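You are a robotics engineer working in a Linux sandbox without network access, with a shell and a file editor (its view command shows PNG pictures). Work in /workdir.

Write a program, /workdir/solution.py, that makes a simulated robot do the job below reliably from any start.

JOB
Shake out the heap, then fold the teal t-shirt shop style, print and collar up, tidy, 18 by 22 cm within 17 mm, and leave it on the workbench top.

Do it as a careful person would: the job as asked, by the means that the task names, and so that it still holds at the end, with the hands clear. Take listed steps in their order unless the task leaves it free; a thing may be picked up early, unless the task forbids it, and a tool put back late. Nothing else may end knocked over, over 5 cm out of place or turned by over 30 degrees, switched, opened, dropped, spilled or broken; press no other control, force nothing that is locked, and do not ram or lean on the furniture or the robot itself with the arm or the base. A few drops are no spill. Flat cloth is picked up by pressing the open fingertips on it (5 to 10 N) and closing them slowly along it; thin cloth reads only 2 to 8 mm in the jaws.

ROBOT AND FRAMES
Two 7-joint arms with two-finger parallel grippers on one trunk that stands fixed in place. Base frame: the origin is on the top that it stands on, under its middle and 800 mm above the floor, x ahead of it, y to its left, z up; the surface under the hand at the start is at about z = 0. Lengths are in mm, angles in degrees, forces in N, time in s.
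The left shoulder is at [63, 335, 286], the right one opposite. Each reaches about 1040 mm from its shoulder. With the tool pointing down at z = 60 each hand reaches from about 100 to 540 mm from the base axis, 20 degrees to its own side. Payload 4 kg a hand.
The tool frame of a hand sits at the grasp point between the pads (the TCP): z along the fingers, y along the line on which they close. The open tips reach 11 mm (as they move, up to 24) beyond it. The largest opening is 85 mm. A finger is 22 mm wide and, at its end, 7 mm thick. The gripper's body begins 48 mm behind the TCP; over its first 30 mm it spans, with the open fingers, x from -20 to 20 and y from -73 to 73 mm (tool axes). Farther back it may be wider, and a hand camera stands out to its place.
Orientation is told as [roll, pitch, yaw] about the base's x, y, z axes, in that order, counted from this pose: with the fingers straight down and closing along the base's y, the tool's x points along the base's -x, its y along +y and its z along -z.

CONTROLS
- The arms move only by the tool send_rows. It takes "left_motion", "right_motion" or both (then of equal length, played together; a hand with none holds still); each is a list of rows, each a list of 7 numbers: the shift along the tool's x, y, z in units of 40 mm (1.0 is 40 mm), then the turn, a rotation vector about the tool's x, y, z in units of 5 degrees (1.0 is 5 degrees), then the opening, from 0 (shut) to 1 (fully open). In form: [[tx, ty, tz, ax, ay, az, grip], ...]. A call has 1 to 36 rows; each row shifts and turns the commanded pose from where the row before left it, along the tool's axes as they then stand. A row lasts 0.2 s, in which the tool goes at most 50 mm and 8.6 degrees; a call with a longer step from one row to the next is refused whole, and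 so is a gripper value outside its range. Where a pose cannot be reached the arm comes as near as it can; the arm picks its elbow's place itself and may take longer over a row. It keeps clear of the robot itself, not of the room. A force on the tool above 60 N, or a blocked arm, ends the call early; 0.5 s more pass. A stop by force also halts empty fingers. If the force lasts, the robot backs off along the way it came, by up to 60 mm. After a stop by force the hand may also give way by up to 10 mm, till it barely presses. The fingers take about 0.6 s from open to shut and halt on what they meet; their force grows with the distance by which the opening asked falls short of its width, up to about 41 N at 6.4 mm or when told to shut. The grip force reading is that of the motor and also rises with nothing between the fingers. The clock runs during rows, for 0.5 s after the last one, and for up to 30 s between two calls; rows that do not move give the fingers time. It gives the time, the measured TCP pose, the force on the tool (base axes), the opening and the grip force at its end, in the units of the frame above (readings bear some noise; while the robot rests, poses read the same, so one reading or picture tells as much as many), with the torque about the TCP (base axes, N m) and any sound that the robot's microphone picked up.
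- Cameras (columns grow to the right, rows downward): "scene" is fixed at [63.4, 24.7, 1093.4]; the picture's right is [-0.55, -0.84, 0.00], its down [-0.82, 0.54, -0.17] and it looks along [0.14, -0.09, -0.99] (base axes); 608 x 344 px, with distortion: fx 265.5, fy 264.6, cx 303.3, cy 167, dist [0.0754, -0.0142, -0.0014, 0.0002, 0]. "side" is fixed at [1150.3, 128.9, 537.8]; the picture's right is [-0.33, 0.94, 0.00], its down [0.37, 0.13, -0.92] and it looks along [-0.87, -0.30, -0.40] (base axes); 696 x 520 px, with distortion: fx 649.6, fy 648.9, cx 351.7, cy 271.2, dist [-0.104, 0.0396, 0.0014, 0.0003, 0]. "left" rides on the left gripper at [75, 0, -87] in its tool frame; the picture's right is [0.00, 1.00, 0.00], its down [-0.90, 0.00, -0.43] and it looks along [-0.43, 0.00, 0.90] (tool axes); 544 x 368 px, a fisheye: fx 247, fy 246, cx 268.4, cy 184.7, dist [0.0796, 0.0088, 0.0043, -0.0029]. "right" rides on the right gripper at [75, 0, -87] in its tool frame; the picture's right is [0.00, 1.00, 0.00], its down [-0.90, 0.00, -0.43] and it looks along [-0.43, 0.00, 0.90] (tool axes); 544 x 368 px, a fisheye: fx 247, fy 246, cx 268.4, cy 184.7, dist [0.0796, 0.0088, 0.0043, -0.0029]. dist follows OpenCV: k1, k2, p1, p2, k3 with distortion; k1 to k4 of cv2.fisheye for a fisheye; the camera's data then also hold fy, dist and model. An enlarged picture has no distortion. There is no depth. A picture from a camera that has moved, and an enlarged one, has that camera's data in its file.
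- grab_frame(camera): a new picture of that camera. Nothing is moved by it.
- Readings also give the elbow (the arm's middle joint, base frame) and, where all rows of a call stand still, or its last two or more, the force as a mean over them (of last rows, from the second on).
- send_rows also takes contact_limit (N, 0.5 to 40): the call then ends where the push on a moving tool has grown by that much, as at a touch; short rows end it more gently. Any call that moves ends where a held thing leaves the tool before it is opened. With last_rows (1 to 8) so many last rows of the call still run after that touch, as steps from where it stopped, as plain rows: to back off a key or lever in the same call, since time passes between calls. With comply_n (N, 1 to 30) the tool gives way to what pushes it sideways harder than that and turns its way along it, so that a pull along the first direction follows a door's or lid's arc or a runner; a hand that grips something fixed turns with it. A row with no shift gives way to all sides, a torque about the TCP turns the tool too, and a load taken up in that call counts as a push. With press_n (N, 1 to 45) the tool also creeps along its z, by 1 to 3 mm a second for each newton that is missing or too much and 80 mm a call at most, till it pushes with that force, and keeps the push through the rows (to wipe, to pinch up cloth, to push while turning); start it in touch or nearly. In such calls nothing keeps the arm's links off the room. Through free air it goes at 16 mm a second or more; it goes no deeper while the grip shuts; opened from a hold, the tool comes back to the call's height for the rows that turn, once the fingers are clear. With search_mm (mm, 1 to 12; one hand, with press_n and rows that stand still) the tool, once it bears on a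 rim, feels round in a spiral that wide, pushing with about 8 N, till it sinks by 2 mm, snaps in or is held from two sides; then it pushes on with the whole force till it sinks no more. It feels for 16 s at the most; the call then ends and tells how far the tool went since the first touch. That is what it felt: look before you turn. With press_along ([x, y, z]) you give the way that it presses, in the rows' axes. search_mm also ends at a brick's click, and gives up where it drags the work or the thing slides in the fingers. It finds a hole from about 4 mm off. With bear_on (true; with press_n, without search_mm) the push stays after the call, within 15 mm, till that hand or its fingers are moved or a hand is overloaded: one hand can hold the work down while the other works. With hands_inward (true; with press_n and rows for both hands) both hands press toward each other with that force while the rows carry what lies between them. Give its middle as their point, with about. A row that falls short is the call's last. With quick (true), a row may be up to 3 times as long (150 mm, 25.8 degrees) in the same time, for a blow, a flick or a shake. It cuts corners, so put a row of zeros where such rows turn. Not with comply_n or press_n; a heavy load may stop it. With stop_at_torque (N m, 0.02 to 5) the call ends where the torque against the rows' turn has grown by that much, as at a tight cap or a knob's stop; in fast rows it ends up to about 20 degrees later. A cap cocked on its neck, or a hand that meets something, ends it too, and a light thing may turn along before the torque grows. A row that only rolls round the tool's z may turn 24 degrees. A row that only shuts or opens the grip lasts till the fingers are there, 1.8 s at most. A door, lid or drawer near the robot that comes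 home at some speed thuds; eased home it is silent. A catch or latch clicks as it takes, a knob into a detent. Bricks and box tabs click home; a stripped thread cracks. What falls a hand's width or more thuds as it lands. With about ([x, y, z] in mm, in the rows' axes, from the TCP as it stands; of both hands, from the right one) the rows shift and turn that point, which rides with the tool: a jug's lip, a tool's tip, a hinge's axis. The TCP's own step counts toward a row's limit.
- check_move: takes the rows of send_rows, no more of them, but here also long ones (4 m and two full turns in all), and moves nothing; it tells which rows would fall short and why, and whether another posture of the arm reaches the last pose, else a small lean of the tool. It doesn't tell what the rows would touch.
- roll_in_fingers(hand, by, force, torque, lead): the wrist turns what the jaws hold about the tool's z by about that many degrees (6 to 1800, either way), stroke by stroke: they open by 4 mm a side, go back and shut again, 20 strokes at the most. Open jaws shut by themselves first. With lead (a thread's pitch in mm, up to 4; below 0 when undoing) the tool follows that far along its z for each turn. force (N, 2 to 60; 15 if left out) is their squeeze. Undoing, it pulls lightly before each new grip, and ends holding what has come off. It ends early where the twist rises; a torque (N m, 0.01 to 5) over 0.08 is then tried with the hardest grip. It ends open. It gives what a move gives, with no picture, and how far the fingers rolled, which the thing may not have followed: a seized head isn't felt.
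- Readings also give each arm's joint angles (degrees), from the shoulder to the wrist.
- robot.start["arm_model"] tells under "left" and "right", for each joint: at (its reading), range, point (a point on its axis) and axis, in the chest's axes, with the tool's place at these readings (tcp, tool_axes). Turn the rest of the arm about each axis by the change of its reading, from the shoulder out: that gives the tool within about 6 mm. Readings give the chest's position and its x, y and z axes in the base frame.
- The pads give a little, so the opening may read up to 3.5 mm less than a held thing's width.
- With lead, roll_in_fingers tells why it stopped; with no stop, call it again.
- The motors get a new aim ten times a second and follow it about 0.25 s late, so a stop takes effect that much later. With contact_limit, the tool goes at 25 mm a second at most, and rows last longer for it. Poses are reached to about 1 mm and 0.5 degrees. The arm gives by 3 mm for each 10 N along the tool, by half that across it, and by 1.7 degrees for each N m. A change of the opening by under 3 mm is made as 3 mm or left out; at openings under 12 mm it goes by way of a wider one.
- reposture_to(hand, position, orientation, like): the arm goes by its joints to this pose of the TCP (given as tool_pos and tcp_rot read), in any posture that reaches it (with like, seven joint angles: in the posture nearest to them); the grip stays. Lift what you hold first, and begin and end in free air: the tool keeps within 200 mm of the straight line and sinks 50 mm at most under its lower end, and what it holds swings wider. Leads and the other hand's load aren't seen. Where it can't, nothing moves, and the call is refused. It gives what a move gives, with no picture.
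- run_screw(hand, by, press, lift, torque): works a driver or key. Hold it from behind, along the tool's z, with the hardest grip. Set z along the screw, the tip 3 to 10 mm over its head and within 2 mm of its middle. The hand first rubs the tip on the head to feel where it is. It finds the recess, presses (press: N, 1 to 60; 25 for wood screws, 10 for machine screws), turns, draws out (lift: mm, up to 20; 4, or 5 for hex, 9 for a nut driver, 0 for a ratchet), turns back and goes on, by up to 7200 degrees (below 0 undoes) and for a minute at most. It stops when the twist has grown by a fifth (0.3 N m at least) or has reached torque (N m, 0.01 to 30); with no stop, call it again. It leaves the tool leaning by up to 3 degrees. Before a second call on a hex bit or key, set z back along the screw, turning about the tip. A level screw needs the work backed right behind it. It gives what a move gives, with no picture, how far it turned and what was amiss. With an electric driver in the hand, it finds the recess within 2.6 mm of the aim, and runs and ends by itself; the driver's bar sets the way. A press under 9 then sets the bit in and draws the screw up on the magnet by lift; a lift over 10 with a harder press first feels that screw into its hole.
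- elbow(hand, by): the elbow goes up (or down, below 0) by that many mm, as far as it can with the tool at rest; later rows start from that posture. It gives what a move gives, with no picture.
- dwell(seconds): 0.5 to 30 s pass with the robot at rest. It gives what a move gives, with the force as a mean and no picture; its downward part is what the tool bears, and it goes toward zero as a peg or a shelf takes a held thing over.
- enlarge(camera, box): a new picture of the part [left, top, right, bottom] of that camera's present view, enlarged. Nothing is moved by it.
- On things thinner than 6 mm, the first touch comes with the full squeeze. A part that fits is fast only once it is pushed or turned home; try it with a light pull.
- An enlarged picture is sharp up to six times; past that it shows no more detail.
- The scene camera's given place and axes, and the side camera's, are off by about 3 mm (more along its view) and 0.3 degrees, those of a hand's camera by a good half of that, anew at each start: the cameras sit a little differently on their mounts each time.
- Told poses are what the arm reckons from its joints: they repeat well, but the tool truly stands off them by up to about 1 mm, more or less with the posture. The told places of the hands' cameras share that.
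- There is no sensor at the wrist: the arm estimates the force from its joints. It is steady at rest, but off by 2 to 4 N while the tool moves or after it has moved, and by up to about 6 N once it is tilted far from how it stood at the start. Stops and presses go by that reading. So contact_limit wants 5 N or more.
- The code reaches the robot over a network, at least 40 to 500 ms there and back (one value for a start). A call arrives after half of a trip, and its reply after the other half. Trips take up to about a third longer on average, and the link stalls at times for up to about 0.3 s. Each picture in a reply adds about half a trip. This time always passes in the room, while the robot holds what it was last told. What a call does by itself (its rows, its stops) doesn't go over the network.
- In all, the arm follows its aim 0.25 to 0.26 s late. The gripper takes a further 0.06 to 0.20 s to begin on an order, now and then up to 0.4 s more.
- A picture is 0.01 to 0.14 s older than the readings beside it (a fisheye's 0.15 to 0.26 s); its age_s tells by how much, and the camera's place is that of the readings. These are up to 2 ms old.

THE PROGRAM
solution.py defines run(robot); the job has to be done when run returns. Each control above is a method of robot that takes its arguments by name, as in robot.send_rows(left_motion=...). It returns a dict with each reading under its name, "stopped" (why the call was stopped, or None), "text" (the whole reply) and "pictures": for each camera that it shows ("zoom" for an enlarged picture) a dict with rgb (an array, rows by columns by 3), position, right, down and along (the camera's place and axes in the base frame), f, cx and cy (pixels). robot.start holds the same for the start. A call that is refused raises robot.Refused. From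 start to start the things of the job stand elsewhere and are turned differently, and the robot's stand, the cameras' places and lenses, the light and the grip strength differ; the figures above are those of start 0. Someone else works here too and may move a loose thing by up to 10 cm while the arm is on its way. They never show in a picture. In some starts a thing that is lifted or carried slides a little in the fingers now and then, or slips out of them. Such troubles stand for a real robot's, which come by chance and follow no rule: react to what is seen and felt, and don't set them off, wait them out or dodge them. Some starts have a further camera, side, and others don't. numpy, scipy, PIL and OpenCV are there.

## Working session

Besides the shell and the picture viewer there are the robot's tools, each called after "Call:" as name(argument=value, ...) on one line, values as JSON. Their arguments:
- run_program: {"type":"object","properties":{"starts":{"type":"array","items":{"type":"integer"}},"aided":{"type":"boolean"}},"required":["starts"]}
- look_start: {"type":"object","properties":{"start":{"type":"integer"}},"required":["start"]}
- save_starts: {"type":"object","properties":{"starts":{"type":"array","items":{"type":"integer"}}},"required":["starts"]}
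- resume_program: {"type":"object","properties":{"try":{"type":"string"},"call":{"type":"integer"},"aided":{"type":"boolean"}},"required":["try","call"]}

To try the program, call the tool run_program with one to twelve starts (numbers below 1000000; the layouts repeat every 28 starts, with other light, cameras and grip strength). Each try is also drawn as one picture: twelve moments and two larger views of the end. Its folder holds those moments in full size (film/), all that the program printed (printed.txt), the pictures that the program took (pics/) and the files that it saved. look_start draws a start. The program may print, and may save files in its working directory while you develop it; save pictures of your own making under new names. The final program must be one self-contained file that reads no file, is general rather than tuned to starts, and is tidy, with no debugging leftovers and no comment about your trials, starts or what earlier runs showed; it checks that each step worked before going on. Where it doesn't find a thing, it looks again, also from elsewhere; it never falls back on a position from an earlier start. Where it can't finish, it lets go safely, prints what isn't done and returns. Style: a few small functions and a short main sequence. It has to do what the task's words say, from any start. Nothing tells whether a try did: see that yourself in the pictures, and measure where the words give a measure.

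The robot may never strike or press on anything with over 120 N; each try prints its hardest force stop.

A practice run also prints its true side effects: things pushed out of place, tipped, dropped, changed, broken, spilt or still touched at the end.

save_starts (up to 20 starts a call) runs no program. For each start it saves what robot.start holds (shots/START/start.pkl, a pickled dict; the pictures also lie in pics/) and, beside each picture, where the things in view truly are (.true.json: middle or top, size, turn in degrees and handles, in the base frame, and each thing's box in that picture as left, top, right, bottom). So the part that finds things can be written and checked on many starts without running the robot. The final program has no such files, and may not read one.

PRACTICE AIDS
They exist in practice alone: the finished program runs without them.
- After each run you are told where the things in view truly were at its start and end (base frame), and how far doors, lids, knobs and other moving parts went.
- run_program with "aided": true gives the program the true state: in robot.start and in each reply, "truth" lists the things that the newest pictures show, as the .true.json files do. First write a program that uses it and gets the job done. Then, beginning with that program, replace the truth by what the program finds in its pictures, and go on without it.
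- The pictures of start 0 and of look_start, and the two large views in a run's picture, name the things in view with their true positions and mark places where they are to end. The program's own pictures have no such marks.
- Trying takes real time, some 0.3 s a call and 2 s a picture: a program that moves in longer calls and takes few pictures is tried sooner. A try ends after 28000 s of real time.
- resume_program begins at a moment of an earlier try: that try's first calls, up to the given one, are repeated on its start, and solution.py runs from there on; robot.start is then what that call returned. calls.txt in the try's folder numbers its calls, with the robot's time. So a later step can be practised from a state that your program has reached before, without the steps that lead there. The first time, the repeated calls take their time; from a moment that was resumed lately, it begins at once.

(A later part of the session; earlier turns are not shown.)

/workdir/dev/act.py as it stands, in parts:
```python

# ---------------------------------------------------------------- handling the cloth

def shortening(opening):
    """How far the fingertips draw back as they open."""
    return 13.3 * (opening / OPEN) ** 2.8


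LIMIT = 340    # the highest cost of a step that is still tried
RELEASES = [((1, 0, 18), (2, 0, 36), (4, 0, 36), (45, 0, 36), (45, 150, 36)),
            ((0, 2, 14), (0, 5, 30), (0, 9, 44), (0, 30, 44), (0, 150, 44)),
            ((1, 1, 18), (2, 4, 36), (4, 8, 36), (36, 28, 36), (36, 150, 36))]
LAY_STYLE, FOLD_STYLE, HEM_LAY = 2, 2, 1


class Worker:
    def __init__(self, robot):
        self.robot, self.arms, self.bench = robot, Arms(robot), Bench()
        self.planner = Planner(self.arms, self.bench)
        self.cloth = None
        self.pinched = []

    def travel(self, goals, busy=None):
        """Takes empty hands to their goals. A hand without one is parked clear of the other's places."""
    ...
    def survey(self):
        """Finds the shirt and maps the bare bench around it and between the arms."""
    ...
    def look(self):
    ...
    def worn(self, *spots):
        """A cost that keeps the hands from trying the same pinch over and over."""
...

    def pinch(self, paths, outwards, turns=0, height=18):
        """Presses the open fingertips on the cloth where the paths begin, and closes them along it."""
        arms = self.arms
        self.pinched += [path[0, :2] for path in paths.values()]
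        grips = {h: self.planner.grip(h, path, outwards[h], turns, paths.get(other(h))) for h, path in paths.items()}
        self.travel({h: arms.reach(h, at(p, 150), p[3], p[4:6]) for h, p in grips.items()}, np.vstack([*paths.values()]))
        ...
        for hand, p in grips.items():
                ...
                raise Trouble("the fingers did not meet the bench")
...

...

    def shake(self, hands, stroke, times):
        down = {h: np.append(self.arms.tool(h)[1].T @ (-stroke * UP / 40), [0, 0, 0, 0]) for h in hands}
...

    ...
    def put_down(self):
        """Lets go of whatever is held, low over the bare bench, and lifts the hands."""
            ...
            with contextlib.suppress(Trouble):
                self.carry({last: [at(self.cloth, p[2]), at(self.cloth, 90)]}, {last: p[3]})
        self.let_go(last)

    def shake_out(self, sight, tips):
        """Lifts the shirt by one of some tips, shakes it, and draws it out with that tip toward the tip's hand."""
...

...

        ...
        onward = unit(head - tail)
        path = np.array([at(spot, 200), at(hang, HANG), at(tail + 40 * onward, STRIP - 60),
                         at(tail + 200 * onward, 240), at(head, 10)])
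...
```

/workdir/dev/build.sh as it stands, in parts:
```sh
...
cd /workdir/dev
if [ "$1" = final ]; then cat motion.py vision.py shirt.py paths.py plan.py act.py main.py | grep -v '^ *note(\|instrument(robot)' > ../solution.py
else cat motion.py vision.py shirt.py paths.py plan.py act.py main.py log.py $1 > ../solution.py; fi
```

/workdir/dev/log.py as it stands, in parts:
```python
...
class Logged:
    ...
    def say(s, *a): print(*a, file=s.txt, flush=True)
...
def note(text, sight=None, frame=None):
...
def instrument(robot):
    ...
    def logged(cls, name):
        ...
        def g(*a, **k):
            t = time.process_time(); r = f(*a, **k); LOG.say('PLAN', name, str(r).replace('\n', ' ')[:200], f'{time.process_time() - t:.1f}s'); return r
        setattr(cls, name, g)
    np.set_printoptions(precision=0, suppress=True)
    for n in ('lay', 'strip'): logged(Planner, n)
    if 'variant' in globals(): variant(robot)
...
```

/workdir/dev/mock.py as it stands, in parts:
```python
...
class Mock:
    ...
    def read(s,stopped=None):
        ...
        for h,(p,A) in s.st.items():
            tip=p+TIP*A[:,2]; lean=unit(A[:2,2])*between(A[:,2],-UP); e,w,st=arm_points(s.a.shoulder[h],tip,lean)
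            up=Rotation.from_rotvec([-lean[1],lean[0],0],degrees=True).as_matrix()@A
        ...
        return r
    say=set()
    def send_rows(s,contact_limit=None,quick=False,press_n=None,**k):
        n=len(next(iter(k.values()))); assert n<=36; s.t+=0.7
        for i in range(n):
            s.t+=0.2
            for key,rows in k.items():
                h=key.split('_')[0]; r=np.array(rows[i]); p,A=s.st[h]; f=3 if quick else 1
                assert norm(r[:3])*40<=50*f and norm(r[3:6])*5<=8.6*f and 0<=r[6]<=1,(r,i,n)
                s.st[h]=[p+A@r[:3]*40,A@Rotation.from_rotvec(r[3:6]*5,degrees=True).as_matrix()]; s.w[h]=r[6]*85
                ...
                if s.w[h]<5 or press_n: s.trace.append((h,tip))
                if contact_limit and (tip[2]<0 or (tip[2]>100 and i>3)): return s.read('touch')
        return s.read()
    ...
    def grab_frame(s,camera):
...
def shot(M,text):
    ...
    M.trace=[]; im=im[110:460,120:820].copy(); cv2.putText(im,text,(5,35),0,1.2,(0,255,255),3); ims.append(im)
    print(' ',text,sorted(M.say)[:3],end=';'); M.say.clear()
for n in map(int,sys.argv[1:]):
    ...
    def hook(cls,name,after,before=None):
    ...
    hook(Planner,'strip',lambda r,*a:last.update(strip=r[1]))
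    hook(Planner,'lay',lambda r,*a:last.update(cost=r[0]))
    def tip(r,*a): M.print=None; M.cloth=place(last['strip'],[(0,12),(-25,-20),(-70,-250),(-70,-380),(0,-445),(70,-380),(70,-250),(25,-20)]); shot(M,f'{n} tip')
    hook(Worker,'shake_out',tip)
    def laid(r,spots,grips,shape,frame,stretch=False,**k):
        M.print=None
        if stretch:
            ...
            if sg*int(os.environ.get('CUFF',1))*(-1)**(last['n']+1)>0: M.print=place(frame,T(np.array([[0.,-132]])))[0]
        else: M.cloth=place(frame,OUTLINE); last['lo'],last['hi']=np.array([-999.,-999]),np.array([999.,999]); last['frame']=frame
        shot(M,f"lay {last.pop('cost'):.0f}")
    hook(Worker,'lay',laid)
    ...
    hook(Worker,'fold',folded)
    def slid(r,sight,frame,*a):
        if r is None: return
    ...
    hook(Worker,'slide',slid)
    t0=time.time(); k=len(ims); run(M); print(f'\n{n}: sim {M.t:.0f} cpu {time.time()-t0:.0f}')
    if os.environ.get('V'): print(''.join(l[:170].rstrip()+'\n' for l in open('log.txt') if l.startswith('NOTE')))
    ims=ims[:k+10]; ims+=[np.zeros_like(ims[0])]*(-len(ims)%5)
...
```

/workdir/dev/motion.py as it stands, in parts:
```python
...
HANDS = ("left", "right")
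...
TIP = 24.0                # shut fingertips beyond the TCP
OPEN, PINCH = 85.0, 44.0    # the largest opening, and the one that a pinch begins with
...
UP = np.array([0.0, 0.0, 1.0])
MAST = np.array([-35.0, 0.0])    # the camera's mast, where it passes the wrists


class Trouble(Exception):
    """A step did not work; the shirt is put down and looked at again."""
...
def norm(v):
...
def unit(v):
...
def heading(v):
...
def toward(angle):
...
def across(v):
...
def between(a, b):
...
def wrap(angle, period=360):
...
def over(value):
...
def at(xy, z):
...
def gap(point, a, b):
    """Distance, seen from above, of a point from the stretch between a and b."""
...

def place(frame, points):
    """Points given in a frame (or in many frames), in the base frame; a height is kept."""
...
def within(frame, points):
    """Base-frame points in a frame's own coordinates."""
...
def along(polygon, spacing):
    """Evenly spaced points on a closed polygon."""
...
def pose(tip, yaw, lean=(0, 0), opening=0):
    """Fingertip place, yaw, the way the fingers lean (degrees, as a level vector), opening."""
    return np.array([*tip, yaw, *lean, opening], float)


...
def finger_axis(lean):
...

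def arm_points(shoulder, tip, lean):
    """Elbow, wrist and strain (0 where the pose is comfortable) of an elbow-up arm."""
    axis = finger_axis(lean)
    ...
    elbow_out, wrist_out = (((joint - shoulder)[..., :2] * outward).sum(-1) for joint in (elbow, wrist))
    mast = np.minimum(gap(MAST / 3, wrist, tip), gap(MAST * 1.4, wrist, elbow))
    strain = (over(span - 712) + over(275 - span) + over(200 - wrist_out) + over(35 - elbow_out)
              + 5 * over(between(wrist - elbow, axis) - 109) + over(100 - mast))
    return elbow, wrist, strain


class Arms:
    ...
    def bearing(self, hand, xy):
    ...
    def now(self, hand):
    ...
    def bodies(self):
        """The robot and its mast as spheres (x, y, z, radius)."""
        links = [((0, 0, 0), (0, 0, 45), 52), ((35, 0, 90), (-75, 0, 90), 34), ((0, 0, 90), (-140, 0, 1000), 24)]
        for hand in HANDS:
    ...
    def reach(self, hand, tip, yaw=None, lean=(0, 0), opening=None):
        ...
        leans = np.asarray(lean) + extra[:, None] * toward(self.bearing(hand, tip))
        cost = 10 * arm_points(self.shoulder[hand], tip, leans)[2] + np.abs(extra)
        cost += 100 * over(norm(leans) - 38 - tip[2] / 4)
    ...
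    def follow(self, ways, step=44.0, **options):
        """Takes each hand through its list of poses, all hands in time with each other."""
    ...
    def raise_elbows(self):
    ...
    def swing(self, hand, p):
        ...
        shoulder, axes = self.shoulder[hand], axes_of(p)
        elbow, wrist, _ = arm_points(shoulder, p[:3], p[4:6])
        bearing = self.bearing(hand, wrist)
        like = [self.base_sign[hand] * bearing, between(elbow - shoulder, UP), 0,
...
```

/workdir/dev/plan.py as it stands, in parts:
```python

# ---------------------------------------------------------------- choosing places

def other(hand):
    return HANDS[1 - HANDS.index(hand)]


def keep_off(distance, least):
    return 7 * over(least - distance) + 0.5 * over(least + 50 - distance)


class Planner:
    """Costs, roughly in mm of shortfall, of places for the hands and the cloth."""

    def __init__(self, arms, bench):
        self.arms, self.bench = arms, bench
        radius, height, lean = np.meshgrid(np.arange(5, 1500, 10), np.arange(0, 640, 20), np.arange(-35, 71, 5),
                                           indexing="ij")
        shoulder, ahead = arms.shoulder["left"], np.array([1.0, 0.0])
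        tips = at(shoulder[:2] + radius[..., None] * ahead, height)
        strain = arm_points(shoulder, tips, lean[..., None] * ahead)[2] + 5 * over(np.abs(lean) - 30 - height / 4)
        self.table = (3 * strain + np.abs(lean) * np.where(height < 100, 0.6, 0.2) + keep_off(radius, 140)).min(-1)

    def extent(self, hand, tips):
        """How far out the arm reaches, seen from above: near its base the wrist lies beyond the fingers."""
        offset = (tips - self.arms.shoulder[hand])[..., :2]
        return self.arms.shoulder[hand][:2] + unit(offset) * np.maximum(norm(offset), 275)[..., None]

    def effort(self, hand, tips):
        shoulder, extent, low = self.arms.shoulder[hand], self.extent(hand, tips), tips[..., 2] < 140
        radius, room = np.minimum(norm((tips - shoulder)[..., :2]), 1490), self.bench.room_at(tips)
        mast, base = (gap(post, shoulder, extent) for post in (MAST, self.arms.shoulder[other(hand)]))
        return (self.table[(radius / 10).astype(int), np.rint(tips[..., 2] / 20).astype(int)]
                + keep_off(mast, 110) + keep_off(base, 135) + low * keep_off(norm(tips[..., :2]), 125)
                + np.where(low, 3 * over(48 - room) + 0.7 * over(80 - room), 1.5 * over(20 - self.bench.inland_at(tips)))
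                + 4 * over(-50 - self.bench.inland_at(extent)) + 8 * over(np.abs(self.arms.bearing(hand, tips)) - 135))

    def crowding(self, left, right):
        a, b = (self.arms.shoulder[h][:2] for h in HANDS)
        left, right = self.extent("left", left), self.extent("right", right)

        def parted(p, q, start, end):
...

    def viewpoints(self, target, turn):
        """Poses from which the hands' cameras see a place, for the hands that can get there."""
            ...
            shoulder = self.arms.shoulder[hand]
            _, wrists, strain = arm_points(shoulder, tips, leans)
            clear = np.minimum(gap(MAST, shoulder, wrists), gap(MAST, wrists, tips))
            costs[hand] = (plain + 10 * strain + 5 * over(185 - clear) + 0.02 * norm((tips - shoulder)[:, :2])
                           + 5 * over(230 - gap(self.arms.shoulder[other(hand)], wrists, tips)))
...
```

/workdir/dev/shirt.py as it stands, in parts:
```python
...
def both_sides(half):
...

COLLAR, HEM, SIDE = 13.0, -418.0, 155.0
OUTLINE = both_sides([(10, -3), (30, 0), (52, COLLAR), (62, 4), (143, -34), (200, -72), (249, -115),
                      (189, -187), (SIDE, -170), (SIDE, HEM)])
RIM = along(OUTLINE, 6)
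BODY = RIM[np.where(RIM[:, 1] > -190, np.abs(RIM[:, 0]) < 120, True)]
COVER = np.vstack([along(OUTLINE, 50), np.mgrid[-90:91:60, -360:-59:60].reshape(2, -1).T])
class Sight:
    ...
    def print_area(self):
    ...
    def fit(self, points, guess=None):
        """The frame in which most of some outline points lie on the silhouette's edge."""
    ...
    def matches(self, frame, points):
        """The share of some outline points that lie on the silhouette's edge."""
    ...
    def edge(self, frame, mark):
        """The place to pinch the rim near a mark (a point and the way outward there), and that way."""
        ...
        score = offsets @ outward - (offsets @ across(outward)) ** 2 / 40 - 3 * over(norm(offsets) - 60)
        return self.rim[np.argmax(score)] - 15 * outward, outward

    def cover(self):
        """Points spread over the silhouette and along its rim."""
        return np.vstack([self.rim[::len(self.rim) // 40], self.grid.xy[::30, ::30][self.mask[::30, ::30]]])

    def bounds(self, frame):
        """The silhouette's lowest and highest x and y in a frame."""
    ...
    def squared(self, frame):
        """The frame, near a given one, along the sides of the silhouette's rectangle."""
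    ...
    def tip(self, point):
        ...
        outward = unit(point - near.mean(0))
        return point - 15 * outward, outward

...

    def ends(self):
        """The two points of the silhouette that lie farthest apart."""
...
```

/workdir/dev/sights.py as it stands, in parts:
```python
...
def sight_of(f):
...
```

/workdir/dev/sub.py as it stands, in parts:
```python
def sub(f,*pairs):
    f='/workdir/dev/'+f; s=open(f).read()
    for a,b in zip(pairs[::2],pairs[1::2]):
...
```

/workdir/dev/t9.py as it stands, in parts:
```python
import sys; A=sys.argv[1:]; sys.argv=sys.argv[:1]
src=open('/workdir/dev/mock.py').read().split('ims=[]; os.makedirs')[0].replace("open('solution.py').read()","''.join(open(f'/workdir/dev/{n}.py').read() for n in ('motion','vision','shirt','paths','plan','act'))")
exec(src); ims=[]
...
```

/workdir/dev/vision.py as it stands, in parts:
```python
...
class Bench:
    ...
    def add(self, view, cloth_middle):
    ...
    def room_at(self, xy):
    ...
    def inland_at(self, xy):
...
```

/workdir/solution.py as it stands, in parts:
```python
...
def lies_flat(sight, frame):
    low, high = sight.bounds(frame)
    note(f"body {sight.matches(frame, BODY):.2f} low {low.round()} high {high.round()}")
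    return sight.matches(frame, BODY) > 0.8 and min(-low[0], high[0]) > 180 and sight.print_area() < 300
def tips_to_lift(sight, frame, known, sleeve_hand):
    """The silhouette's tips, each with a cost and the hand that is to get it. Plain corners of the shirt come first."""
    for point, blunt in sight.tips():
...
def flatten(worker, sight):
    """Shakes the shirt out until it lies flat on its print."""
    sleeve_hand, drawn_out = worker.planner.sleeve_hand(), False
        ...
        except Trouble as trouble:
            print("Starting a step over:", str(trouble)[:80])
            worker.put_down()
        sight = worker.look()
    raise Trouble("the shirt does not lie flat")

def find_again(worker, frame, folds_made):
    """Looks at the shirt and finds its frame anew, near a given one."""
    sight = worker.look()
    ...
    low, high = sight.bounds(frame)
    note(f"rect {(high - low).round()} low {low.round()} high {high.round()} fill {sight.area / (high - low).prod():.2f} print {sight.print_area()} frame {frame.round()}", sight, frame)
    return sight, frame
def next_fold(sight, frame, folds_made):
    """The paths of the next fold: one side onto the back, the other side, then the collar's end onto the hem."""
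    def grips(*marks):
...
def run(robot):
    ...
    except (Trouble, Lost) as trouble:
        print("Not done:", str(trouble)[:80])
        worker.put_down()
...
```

```bash
cd /workdir
cat dev/t12.py; cat > dev/t16.py <<'E'
from sights import *
# args: run:i0:i1  profile of the silhouette's x-extent by y in the frame of sight i0, for sights i0..i1
for a in sys.argv[1:]:
    run,i0,i1=a.split(':'); fs=sorted(glob.glob(f'runs/{run}/sight*.pkl'))[int(i0):int(i1)+1]; f0=None
    print(a); print(''.join(l[:150] for l in open(f'runs/{run}/log.txt') if 'fold cost' in l),end='')
    for f in fs:
        s,v,text,frame,truth,n=sight_of(f); f0=frame if f0 is None else f0
        r=within(f0,s.rim); out=[]
        for y in (-40,-115,-200,-300,-390):
            k=np.abs(r[:,1]-y)<4; out.append(f'{r[k,0].min():.0f}..{r[k,0].max():.0f}' if k.any() else '-')
        print('  ',n,out,f'y {r[:,1].min():.0f}..{r[:,1].max():.0f}','own',within(f0,np.array(truth['own_corners'])).round().astype(int).tolist(),'neck',within(f0,np.array([truth['neck']])).round()[0])
E
python3 dev/t16.py 009_start0:3:4 009_start3:3:4 009_start2:3:5; rm -f v/a.png; python3 dev/close.py 4 230 009_start0:4 009_start3:4 009_start2:4 009_start2:5
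```

```text
from sights import *
for run,idx in (('008_start12',[3,4,5]),('008_start16',[3,4,5]),('008_start2',[3,4])):
    fs=sorted(glob.glob(f'runs/{run}/sight*.pkl')); f0=None
    for i in idx:
        s,v,text,frame,truth,n=sight_of(fs[i]); f0=frame if f0 is None else f0
        print(run,n,'frame in first',within(f0,frame[None])[0],round(wrap(frame[2]-f0[2]),1),'own',within(f0,np.array(truth['own_corners'])).round().tolist(),'neck',within(f0,np.array([truth['neck']])).round().tolist(), 'bounds',*s.bounds(f0))
    L=load(run)
    n0=sight_of(fs[idx[0]])[5]; n1=sight_of(fs[idx[-1]])[5]
    for k in range(n0,n1):
        name,kw,r=L[k]
        if name=='send_rows' and len(next(iter(kw.values())))>1:
            print('   ',k,[(h[0],within(f0,np.array([r[h+'_tool_pos']]))[0].round().tolist(),round(r[h+'_tool_pos'][2]),round(wrap(r[h+'_tcp_rot'][2]-f0[2])),r[h+'_gripper_width']) for h in HANDS if h+'_motion' in kw])
009_start0:3:4
NOTE #62 t=210.2 fold cost 4 from [[169.0, -115.0], [136.0, -405.0]] to [[20.0, -115.0], [53.0, -405.0]]
NOTE #88 t=314.8 fold cost 17 from [[-215.0, -135.0], [-141.0, -384.0]] to [[-31.0, -135.0], [-106.0, -384.0]]
NOTE #102 t=365.1 fold cost 676 from [[46.0, -31.0], [-29.0, -45.0]] to [[46.0, -401.0], [-29.0, -387.0]]
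   62 ['-141..156', '-202..184', '-159..159', '-155..156', '-149..148'] y -416..8 own [[159, -418], [-142, -400], [-169, -116], [175, -118]] neck [-2.  3.]
   76 ['-132..66', '-198..70', '-147..75', '-140..80', '-135..82'] y -417..12 own [[2, -417], [-128, -409], [-167, -121], [-1, -112]] neck [4. 5.]
009_start3:3:4
NOTE #62 t=191.7 fold cost 16 from [[166.0, -117.0], [134.0, -402.0]] to [[23.0, -117.0], [55.0, -402.0]]
NOTE #88 t=292.5 fold cost 5 from [[-205.0, -131.0], [-139.0, -398.0]] to [[-37.0, -131.0], [-104.0, -398.0]]
NOTE #102 t=340.5 fold cost 663 from [[46.0, -15.0], [-28.0, -32.0]] to [[46.0, -417.0], [-28.0, -400.0]]
   62 ['-149..135', '-216..181', '-157..155', '-152..152', '-149..148'] y -417..5 own [[148, -414], [-133, -394], [-194, -106], [162, -106]] neck [-6. -0.]
   76 ['-134..61', '-213..63', '-147..72', '-138..82', '-132..81'] y -421..5 own [[41, -420], [-118, -403], [-191, -114], [26, -107]] neck [-3.  1.]
009_start2:3:5
NOTE #62 t=208.7 fold cost 44 from [[172.0, -104.0], [137.0, -396.0]] to [[17.0, -104.0], [52.0, -396.0]]
NOTE #76 t=261.8 fold cost 8 from [[-194.0, -124.0], [-136.0, -396.0]] to [[-22.0, -124.0], [-81.0, -396.0]]
NOTE #114 t=425.1 fold cost 201 from [[62.0, -13.0], [-61.0, -18.0]] to [[62.0, -419.0], [-61.0, -414.0]]
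   62 ['-143..159', '-203..183', '-158..156', '-156..155', '-151..151'] y -420..10 own [[145, -412], [-158, -423], [-185, -129], [169, -72]] neck [-1.  3.]
   76 ['-133..74', '-201..71', '-150..75', '-145..86', '-140..88'] y -428..7 own [[26, -415], [-143, -428], [-184, -130], [41, -90]] neck [ 7. -2.]
   90 ['-84..68', '-84..64', '-85..66', '-84..72', '-72..70'] y -431..3 own [[8, -423], [-37, -425], [-15, -125], [34, -93]] neck [-2. -5.]
```

View /workdir/v/a.png

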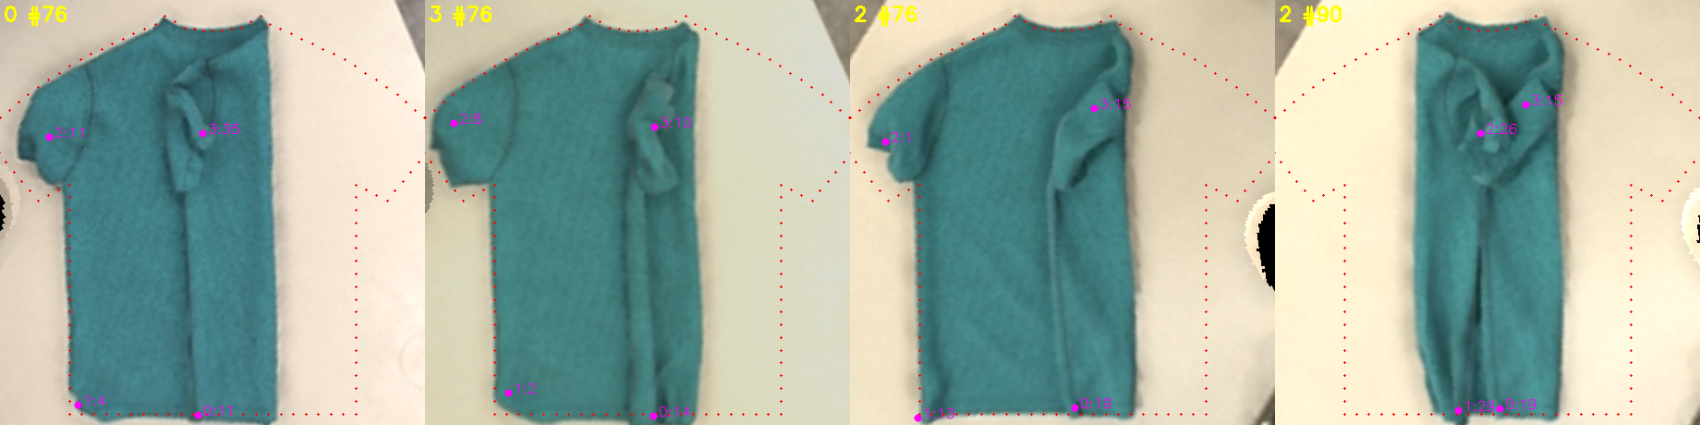

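```bash
cd /workdir && mkdir -p dev/old9 && cp dev/{motion,vision,shirt,paths,plan,act,main,log,mock}.py dev/old9/ && python3 - <<'E'
import sys; sys.path.insert(0,'dev')
from sub import sub
sub('motion.py',
"MAST = np.array([-35.0, 0.0])    # the camera's mast, where it passes the wrists\n",
"MAST = np.array([(0.0, 0, 0), (0, 0, 90), (-141, 0, 1000)])    # the camera's mast\n",
'''def place(frame, points):''',
'''def apart(a, b):
    """The least distance between two chains of straight links, each given by its joints."""
    def dot(p, q):
        return np.einsum("...i,...i", p, q)

    u, v = np.diff(a, axis=-2)[..., :, None, :], np.diff(b, axis=-2)[..., None, :, :]
    w = a[..., :-1, None, :] - b[..., None, :-1, :]
    uu, vv, uv, uw, vw, s = dot(u, u) + 1e-6, dot(v, v) + 1e-6, dot(u, v), dot(u, w), dot(v, w), 0.5
    for _ in range(3):
        t = np.clip((vw + s * uv) / vv, 0, 1)
        s = np.clip((t * uv - uw) / uu, 0, 1)
    return np.sqrt(over(dot(w, w) + s * (s * uu + 2 * uw) + t * (t * vv - 2 * vw - 2 * s * uv)).min((-1, -2)))


def place(frame, points):''',
'''    return np.array([*tip, yaw, *lean, opening], float)
''',
'''    p = np.zeros((*np.broadcast_shapes(np.shape(tip)[:-1], np.shape(yaw), np.shape(lean)[:-1]), 7))
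    p[..., :3], p[..., 3], p[..., 4:6], p[..., 6] = tip, yaw, lean, opening
    return p
''',
'''def arm_points(shoulder, tip, lean):
    """Elbow, wrist and strain (0 where the pose is comfortable) of an elbow-up arm."""''',
'''def camera_link(p):
    """The hand's camera at a pose, as a link that stands out from the hand."""
    root = p[..., :3] - 111 * finger_axis(p[..., 4:6])
    return np.stack([root, root - at(80 * toward(p[..., 3]), 0)], -2)


def arm_links(shoulder, tip, lean):
    """An elbow-up arm's joints (palm, wrist, elbow, shoulder) and its strain, 0 where the pose is comfortable."""''',
'''    mast = np.minimum(gap(MAST / 3, wrist, tip), gap(MAST * 1.4, wrist, elbow))
    strain = (over(span - 712) + over(275 - span) + over(200 - wrist_out) + over(35 - elbow_out)
              + 5 * over(between(wrist - elbow, axis) - 109) + over(100 - mast))
    return elbow, wrist, strain
''',
'''    links = np.stack(np.broadcast_arrays(tip - 90 * axis, wrist, elbow, shoulder), -2)
    return links, (over(span - 712) + over(275 - span) + over(200 - wrist_out) + over(35 - elbow_out)
                   + 5 * over(between(wrist - elbow, axis) - 109) + over(105 - apart(links, MAST)))
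''',
"arm_points(self.shoulder[hand], tip, leans)[2]", "arm_links(self.shoulder[hand], tip, leans)[1]",
"        elbow, wrist, _ = arm_points(shoulder, p[:3], p[4:6])\n", "        _, wrist, elbow, _ = arm_links(shoulder, p[:3], p[4:6])[0]\n",
'''        links = [((0, 0, 0), (0, 0, 45), 52), ((35, 0, 90), (-75, 0, 90), 34), ((0, 0, 90), (-140, 0, 1000), 24)]''',
'''        links = [((0, 0, 0), (0, 0, 45), 52), ((35, 0, 90), (-75, 0, 90), 34), (*MAST[1:], 24)]''')
sub('shirt.py',
"COLLAR, HEM, SIDE = 13.0, -418.0, 155.0\n", "COLLAR, HEM, SIDE = 13.0, -418.0, 155.0\nINSET, TIP_INSET = 26.0, 32.0    # how far inside an edge or a tip the cloth is held\n",
"self.rim[np.argmax(score)] - 15 * outward", "self.rim[np.argmax(score)] - INSET * outward",
"return point - 15 * outward, outward", "return point - TIP_INSET * outward, outward",
'''    def cover(self):
        """Points spread over the silhouette and along its rim."""
        return np.vstack([self.rim[::len(self.rim) // 40], self.grid.xy[::30, ::30][self.mask[::30, ::30]]])

''', '',
'''    def ends(self):''',
'''    def corner(self, frame, near):
        """The silhouette's corner near a point of a frame, or None."""
        point = place(frame, [near])[0]
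        corner, blunt = min(self.tips(), key=lambda tip: norm(tip[0] - point) + 300 * tip[1])
        return corner if norm(corner - point) < 120 and blunt < 0.42 else None

    def ends(self):''')
E
cat > dev/paths.py <<'E'


# ---------------------------------------------------------------- paths, in the cloth's frame

WIDTH, LENGTH, TOLERANCE = 180.0, 220.0, 17.0
STRIP, HANG = 480.0, 540.0    # the shirt's length when it hangs from a tip, and the hand's height then
SIDE_BEND, TOP_BEND = 9.0, 18.0    # cloth that a fold's bend takes up
MIRROR = np.array([-1, 1])

# Marks: places on the outline, each with the way outward there.
SLEEVE = np.array([(245, -112), (1, 0)])
HEM_CORNER = np.array([(SIDE, HEM), (0.71, -0.71)])
HEM_SIDE = np.array([(SIDE, HEM + 20), (1, 0)])
SHOULDER = np.array([(80, -4), (0.42, 0.91)])

# Pairs of marks to lay the shirt by, each with the stretches of its outline that show those corners to be true.
SIDE_HOLD = np.array([HEM_CORNER, SLEEVE]), [RIM[(RIM[:, 0] > 40) & ((RIM[:, 1] > -190) == top)] for top in (0, 1)]
HEM_HOLD = np.array([HEM_CORNER, HEM_CORNER * MIRROR]), [RIM[RIM[:, 1] < -300]]


def grips_at(marks):
    return marks[:, 0] - TIP_INSET * marks[:, 1]


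def laying(grips, shape, tilt=0):
    """Both hands' paths from where the cloth hangs from two grips to where it lies drawn out.

    It hangs tilted at first, the first hand higher, and then level.
    """
    onward = across(unit(grips[0] - grips[1]))
    onward *= np.sign((grips[0] - shape.mean(0)) @ onward)
    length = grips[0] @ onward - (shape @ onward).min()
    behind = np.array([length + 30, length + 30, length - 20, *(length * np.array([0.72, 0.48, 0.24])), 0])
    paths = at(grips[:, None] - behind[:, None] * onward, np.maximum(behind, 10))
    half = (grips[0] - grips[1]) / 2
    rise = norm(half) * np.sin(np.radians(tilt))
    paths[:, 0] += np.outer([1, -1], at(half * (np.cos(np.radians(tilt)) - 1), rise)) - 0.6 * abs(rise) * UP
    return paths


def turning(start, end):
    """Both hands' paths between two pairs of places, as if they held a bar, and the bar's turn on the way."""
    share = np.linspace(0, 1, 6)[1:-1, None]
    first, last = (pair[0][..., None, :] - pair[1][..., None, :] for pair in (start, end))
    turns = wrap(heading(last) - heading(first)) * share[:, 0]
    span = (1 - share) * norm(first[..., :2])[..., None] + share * norm(last[..., :2])[..., None]
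    half = at(span * toward(heading(first) + turns), ((1 - share) * first + share * last)[..., 2]) / 2
    middle = sum(weight * (pair[0] + pair[1])[..., None, :] / 2 for weight, pair in ((1 - share, start), (share, end)))
    return middle + half, middle - half, turns


def arc(start, end, landing):
    angles = np.linspace(0.5, np.pi, 7)
    share = (1 - np.cos(angles)) / 2
    heights = 0.42 * norm(np.subtract(end, start)) * np.sin(angles) + landing * share
    return np.vstack([at(start, 0), at(np.add(start, share[:, None] * np.subtract(end, start)), heights)])


LAND = 12, 16, 22


def side_fold(grips, crease):
    """The paths that fold a side over along x = crease."""
    return [arc((x, y), (2 * crease - x + np.sign(crease) * SIDE_BEND, y), LAND[int(y > -200)]) for x, y in grips]


def top_fold(grips):
    """The paths that fold the collar's end down onto the hem."""
    return [arc((x, y), (x, 2 * (COLLAR - LENGTH) - y - TOP_BEND), LAND[2]) for x, y in grips]


FOLDS = [*(side_fold(grips_at(np.array([SLEEVE, HEM_SIDE])) * (side, 1), side * WIDTH / 2) for side in (1, -1)),
         top_fold(grips_at(np.array([SHOULDER, SHOULDER * MIRROR])))]
E
python3 - <<'E'
s=open('/workdir/dev/plan.py').read()
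tail=s[s.index("    def viewpoints(self"):]
tail=tail.replace('''            _, wrists, strain = arm_points(shoulder, tips, leans)
            clear = np.minimum(gap(MAST, shoulder, wrists), gap(MAST, wrists, tips))
''','''            links, strain = arm_links(shoulder, tips, leans)
            wrists = links[:, 1]
            clear = np.minimum(gap(POST, shoulder, wrists), gap(POST, wrists, tips))
''')
head='''

# ---------------------------------------------------------------- choosing places

POST = np.array([-35.0, 0.0])    # the mast, seen from above, where it passes the wrists
LEANS = np.mgrid[-30:61:15, 0:29:14].reshape(2, -1).T    # outward, and with the wrist to the arm's own side


def other(hand):
    return HANDS[1 - HANDS.index(hand)]


def keep_off(distance, least):
    return 7 * over(least - distance) + 0.5 * over(least + 50 - distance)


def lean_cost(lean, height):
    return lean * np.where(height < 100, 0.6, 0.2) + 5 * over(lean - 32 - height / 4)


class Planner:
    """Costs, roughly in mm of shortfall, of places for the hands and the cloth.

    Rough costs see the arms from above; they pick the few places for which the arms' links are worked out.
    """

    def __init__(self, arms, bench):
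        self.arms, self.bench = arms, bench
        self.foot = {h: np.array([at(shoulder, 0), shoulder]) for h, shoulder in arms.shoulder.items()}
        radius, height, lean = np.meshgrid(np.arange(5, 1500, 10), np.arange(0, 640, 20), np.arange(-35, 71, 5),
                                           indexing="ij")
        shoulder, ahead = arms.shoulder["left"], np.array([1.0, 0.0])
        strain = arm_links(shoulder, at(shoulder[:2] + radius[..., None] * ahead, height), lean[..., None] * ahead)[1]
        self.table = (3 * strain + lean_cost(np.abs(lean), height)).min(-1)

    def extent(self, hand, tips):
        """How far out the arm reaches, seen from above: near its base the wrist lies beyond the fingers."""
        offset = (tips - self.arms.shoulder[hand])[..., :2]
        return self.arms.shoulder[hand][:2] + unit(offset) * np.maximum(norm(offset), 275)[..., None]

    def tight(self, hand, tips):
        """The cost of places for the fingers: near things on the bench, the robot's feet or the bench's rim."""
        room, inland = self.bench.room_at(tips), self.bench.inland_at(tips)
        low = 3 * over(48 - room) + 0.7 * over(80 - room) + keep_off(norm(tips[..., :2]), 115)
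        return (np.where(tips[..., 2] < 140, low, 1.5 * over(20 - inland))
                + keep_off(norm((tips - self.arms.shoulder[hand])[..., :2]), 135)
                + 8 * over(np.abs(self.arms.bearing(hand, tips)) - 135))

    def effort(self, hand, tips):
        """The rough cost of places for one hand."""
        shoulder, extent = self.arms.shoulder[hand], self.extent(hand, tips)
        radius = np.minimum(norm((tips - shoulder)[..., :2]), 1490)
        mast, base = (gap(post, shoulder, extent) for post in (POST, self.arms.shoulder[other(hand)]))
        return (self.table[(radius / 10).astype(int), np.rint(tips[..., 2] / 20).astype(int)] + self.tight(hand, tips)
                + keep_off(mast, 110) + keep_off(base, 135) + 4 * over(-50 - self.bench.inland_at(extent)))

    def crowding(self, left, right):
        """The rough cost of the arms' nearness to each other."""
        a, b = (self.arms.shoulder[h][:2] for h in HANDS)
        left, right = self.extent("left", left), self.extent("right", right)

        def parted(p, q, start, end):
            return ((p - start) * across(end - start)).sum(-1) * ((q - start) * across(end - start)).sum(-1) < 0

        distance = np.minimum(gap(left, b, right), gap(right, a, left))
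        return keep_off(np.where(parted(a, left, b, right) & parted(b, right, a, left), -distance, distance), 135)

    def posture(self, hand, tips, leans):
        """An arm's links for places and leans of its fingers, and the cost of that."""
        links, strain = arm_links(self.arms.shoulder[hand], tips, leans)
        return links, (4 * strain + lean_cost(norm(leans), tips[..., 2]) + self.tight(hand, tips)
                       + keep_off(apart(links, MAST), 105) + keep_off(apart(links, self.foot[other(hand)]), 125)
                       + 4 * over(-90 - self.bench.inland_at(links[..., 1, :])))

    def leaning(self, *places):
        """The cost of a list of places for each hand, and how the hands then lean to keep clear of each other."""
        leans, links, costs, each = [], [], [], np.arange(len(places[0]))
        for hand, tips in zip(HANDS, places):
            shoulder = self.arms.shoulder[hand]
            outward = unit((tips - shoulder)[:, None, :2])
            leans.append(LEANS[:, :1] * outward - np.sign(shoulder[1]) * LEANS[:, 1:] * across(outward))
            for found, value in zip((links, costs), self.posture(hand, tips[:, None], leans[-1])):
                found.append(value)
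        picks = [cost.argmin(1) for cost in costs]
        for i in (1, 0, 1):
            fixed = each, picks[1 - i]
            total = costs[i] + costs[1 - i][fixed][:, None] + keep_off(apart(links[i], links[1 - i][fixed][:, None]), 125)
            picks[i] = total.argmin(1)
        return total.min(1), [lean[each, pick] for lean, pick in zip(leans, picks)]

    def paths(self, left, right, rough=False):
        """The cost of one path for each hand: its worst point, and a little of the rest."""
        if rough:
            cost = 0.5 * (self.effort("left", left) + self.effort("right", right)) + 0.1 * self.crowding(left, right)
        else:
            cost = self.leaning(left.reshape(-1, 3), right.reshape(-1, 3))[0].reshape(left.shape[:-1])
        return cost.max(-1) + 0.3 * cost.mean(-1)

    def pair(self, frames, paths, rough=False):
        """The cost of two paths in a frame, when they are shared out among the hands in the better way."""
        paths = [place(frames, path[[0, 2, 4, -1]]) for path in paths]
        return np.minimum(self.paths(*paths, rough), self.paths(*paths[::-1], rough))

    def cramped(self, points, margin=15):
        """The cost of cloth that lies at some points: worst against the robot, milder near anything else."""
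        posts = np.min([norm(points - post[:2]) for post in (MAST[0], *self.arms.shoulder.values())], 0)
        short = over(margin - self.bench.room_at(points))
        return 2 * short.max(-1) + 5 * short.mean(-1) + 10 * over(72 - posts.min(-1))

    def places(self, shape, cost, margin=15, count=300):
        """Good frames for cloth of some shape, several at each angle, with their costs."""
        spots = self.bench.grid.xy[::4, ::4].reshape(-1, 2)
        spots, found = spots[(self.bench.room_at(spots) > 0) & (norm(spots - (250, 0)) < 800)], []
        for angle in np.arange(-180, 180, 7.5):
            cramped = self.cramped(place(at(spots, angle), shape), margin)
            free = np.argsort(cramped)[:max(20, (cramped < 300).sum())]
            frames = at(spots[free], angle)
            rough = cramped[free] + cost(frames, True)
            found += [(rough[i] + 15 * rank, *frames[i]) for rank, i in enumerate(np.argsort(rough)[:20])]
        frames = np.array(sorted(found))[:count, 1:]
        return frames, self.cramped(place(frames, shape), margin) + cost(frames, False)

    def fold_places(self):
        """The frames in which the flat shirt can best be folded, with their costs."""
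        frames, costs = self.places(COVER, lambda frames, rough: sum(self.pair(frames, f, rough) for f in FOLDS), count=400)
        best = np.argsort(costs)[:150]
        return frames[best], costs[best]

    def lay(self, frames, paths, held=None, rough=False):
        """The cost of taking cloth that is held at two places to two paths in a frame, and along them."""
        ways, turn = [place(frames, path[[0, 1, 3, 5, 6]]) for path in paths], 0
        if held is not None:
            *leads, turns = turning(at(held, 200), [way[..., 0, :] for way in ways])
            ways, turn = [np.concatenate(parts, -2) for parts in zip(leads, ways)], np.abs(turns[..., -1])
        return self.paths(*ways, rough) + 0.15 * turn

    def sleeve_hand(self):
        """The hand that had best hold the sleeve when the shirt is laid by its side."""
        (frames, costs), grips = self.fold_places(), grips_at(SIDE_HOLD[0])
        left, right = ((costs + self.lay(frames, laying(order, COVER))).min() for order in (grips[::-1] * MIRROR, grips))
        note(f"sleeve hand {left:.0f} {right:.0f} best place {frames[0].round()} {costs[0]:.0f}")
        return "left" if left + 150 < right else "right"

    def strip(self, hand, start, head_hand):
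        """Where one hand hangs and shakes the shirt, and the frame in which it then draws it out."""
        def cost(frames, rough):
            ends = {h: place(frames, [(0, 0 if h == head_hand else 30 - STRIP, 0)]) for h in HANDS}
            drawing = self.effort(hand, place(frames, [(0, -STRIP, 300), (0, -STRIP / 2, 160), (0, 0, 0)])).max(-1)
            return (self.paths(*ends.values(), rough) + drawing + 0.1 * self.crowding(*ends.values())[..., 0]
                    + 0.05 * norm(ends[other(head_hand)][..., 0, :2] - start))

        frames, costs = self.places([(0, y) for y in np.linspace(-STRIP, -60, 6)], cost, 110)
        frame = frames[np.argmin(costs)]
        tail = place(frame, [(0, -STRIP)])[0]
        spots = self.bench.grid.xy[::3, ::3].reshape(-1, 2)
        spots = spots[self.bench.room_at(spots) > 0]
        ways = np.concatenate([np.linspace(end, spots, 7, axis=1)[:, 1:] for end in (start, tail)], 1)
        costs = (self.effort(hand, at(spots, HANG)) + self.effort(hand, at(ways, 300)).max(-1)
                 + self.cramped(ways, 100) + 0.1 * norm(spots - start) + 0.2 * norm(spots - tail))
        return spots[np.argmin(costs)], frame

    def grip(self, hand, way, outward, turns=0, beside=None):
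        """A way of poses with its yaws, and its first lean, chosen for a pinch. The other hand's way may lie beside it."""
        swivel, lean = (grid.ravel() for grid in np.meshgrid(np.arange(-90, 91, 15), np.arange(-35, 36, 2.5)))
        middles = self.arms.bearing(hand, way) + 180
        yaw = middles[0] + wrap(heading(outward) + np.array([[90], [-90]]) + swivel - middles[0])
        ways = pose(way[:, :3], yaw[..., None] + turns, way[:, 4:6])
        ways[..., 0, 4:6] = lean[:, None] * toward(yaw)
        links, cost = self.posture(hand, way[0, :3], ways[..., 0, 4:6])
        twists, cameras = np.abs(ways[..., 3] - middles), camera_link(ways)
        cost += 0.8 * np.abs(swivel) + 0.05 * twists.max(-1) + 0.5 * over(twists.max(-1) - 150) + 5 * over(twists[..., 0] - 150)
        cost += sum(2 * over(105 - apart(cameras, post).min(-1)) for post in (MAST, *self.foot.values()))
        knuckles = 60 * toward(ways[..., [0, -1], 3] + 90)
        cost += sum(over(15 - self.bench.room_at(way[[0, -1], :2] + side * knuckles)).max(-1) for side in (1, -1)) / 2
        if beside is not None:
            arm = arm_links(self.arms.shoulder[other(hand)], beside[:, :3], beside[:, 4:6])[0]
            cost += keep_off(apart(links, arm[0]), 125) + keep_off(apart(cameras, arm).min(-1), 80)
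            cost += keep_off(apart(cameras, camera_link(beside)).min(-1), 65)
        note(f"grip {hand} cost {cost.min():.0f} swivel {swivel[np.argmin(cost) % len(swivel)]} lean {lean[np.argmin(cost) % len(lean)]}")
        return ways[np.unravel_index(np.argmin(cost), cost.shape)]

    def ways(self, paths, outwards, turns=0):
        """The poses of both hands along paths that begin with a pinch."""
        aside = heading(paths[1] - paths[0])
        ways = {h: pose(path, yaw, lean)
                for h, path, yaw, lean in zip(HANDS, paths, (aside, aside + 180), self.leaning(*paths)[1])}
        for i in (0, 1, 0):
            ways[HANDS[i]] = self.grip(HANDS[i], ways[HANDS[i]], outwards[i], turns, ways[HANDS[1 - i]])
        return ways

'''
open('/workdir/dev/plan.py','w').write(head+tail)

s=open('/workdir/dev/act.py').read()
def cut(a,b): return s[s.index(a):s.index(b)]
out='''

# ---------------------------------------------------------------- handling the cloth

LIMIT = 380    # the highest cost of a step that is still tried
ROCK, HEM_EXTRA, STILL = 45, 250, 1


def shortening(opening):
    """How far the fingertips draw back as they open."""
    return 13.3 * (opening / OPEN) ** 2.8


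'''+cut('class Worker:','    def pinch(')+'''    def pinch(self, ways, outwards, height=18):
        """Presses the open fingertips on the cloth where the ways begin, and closes them along it.

        The finger that stands farther in stays in its place, so that the cloth is not drawn along.
        """
        arms, starts, inward = self.arms, {}, {}
        for (hand, way), outward in zip(ways.items(), outwards):
            closing = toward(way[0, 3] + 90)
            inward[hand] = at(-closing * (outward @ closing) / 2, 0)
            starts[hand] = way[0] + pose(-PINCH * inward[hand], 0, opening=PINCH)
            self.pinched.append(way[0, :2])
        self.travel({h: arms.reach(h, at(p, 150), p[3], p[4:6], PINCH) for h, p in starts.items()},
                    np.vstack([*ways.values()])[:, :3])
        arms.follow({h: [p + pose(UP * z, 0) for z in (110, 85, 65, 48, 32, height)] for h, p in starts.items()})
        for hand, p in starts.items():
            if not arms.follow({hand: [p - pose(UP * 14, 0)]}, step=5, contact_limit=6):
                raise Trouble("the fingers did not meet the bench")
        openings = np.append(np.linspace(PINCH, 0, 9)[1:], 0)
        rises = shortening(PINCH) - shortening(openings) - 1.1
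        arms.follow({h: arms.now(h) + pose(np.outer(PINCH - openings, inward[h]) + np.outer(rises, UP), 0,
                                           opening=openings - PINCH) for h in ways})
        if not all(arms.holds(h) for h in ways):
            raise Trouble("the fingers closed on nothing")

    def carry(self, ways, part=slice(None), **options):
        """Takes the hands along a part of their ways, leaning them further where the arms' reach needs it."""
        return self.arms.follow({h: [self.arms.reach(h, p[:3], p[3], p[4:6]) for p in way[part]]
                                 for h, way in ways.items()}, **options)

    def release(self, hands, onward):
        """Opens the fingers, slips them off the cloth's edge and lifts them."""
        ways = {}
        for hand in hands:
            p = self.arms.now(hand)
            rise = 0.4 * np.abs(p[4:6] @ toward(p[3] + 90))
            ways[hand] = [self.arms.reach(hand, p[:3] + at(onward[:2] * ahead, up + rise), p[3], p[4:6], opening)
                          for ahead, up, opening in ((1, 1, 18), (2, 4, 36), (4, 8, 36), (30, 28, 36), (30, 130, 36))]
        with contextlib.suppress(Trouble):
            self.arms.follow(ways, step=30)

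'''+cut('    def shake(','    def shake_out(').replace("self.carry({last: [at(self.cloth, p[2]), at(self.cloth, 90)]}, {last: p[3]})","self.carry({last: pose(at([self.cloth] * 2, (p[2], 90)), p[3])})")+cut('    def shake_out(','        path = np.array([at(spot, 200)')+'''        path = np.array([at(spot, 0), at(spot, 200), at(hang, HANG), at(tail + 40 * onward, STRIP - 60),
                         at(tail + 200 * onward, 240), at(head, 10)])
        if norm(hang - tail) > 150:
            path[3:5, 2] = 250, 150
        bearings = arms.bearing(hand, path)
        first = planner.grip(hand, pose(path, 0), outward, bearings - bearings[0])
        way = {hand: pose(path, planner.grip(hand, first[-1:], onward)[0, 3] + bearings - bearings[-1])}
        way[hand][:2], way[hand][2, 3] = first[:2], bearings[2] + 180
        self.pinch(way, [outward], 24)
        self.carry(way, slice(1, 3))
        arms.raise_elbows()
        self.shake([hand], 70, 3)
        self.carry(way, slice(3, 4))
        arms.raise_elbows()
        self.carry(way, slice(4, None), step=36)
        self.release([hand], onward)
        self.cloth = (head + tail) / 2

    def stretch(self, ways, first):
        """Draws the hands apart till the cloth is taut, and widens the rest of their ways to suit."""
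        arms, span = self.arms, ways["left"][first, :3] - ways["right"][first, :3]
        away = {"left": pose(unit(span), 0), "right": pose(-unit(span), 0)}
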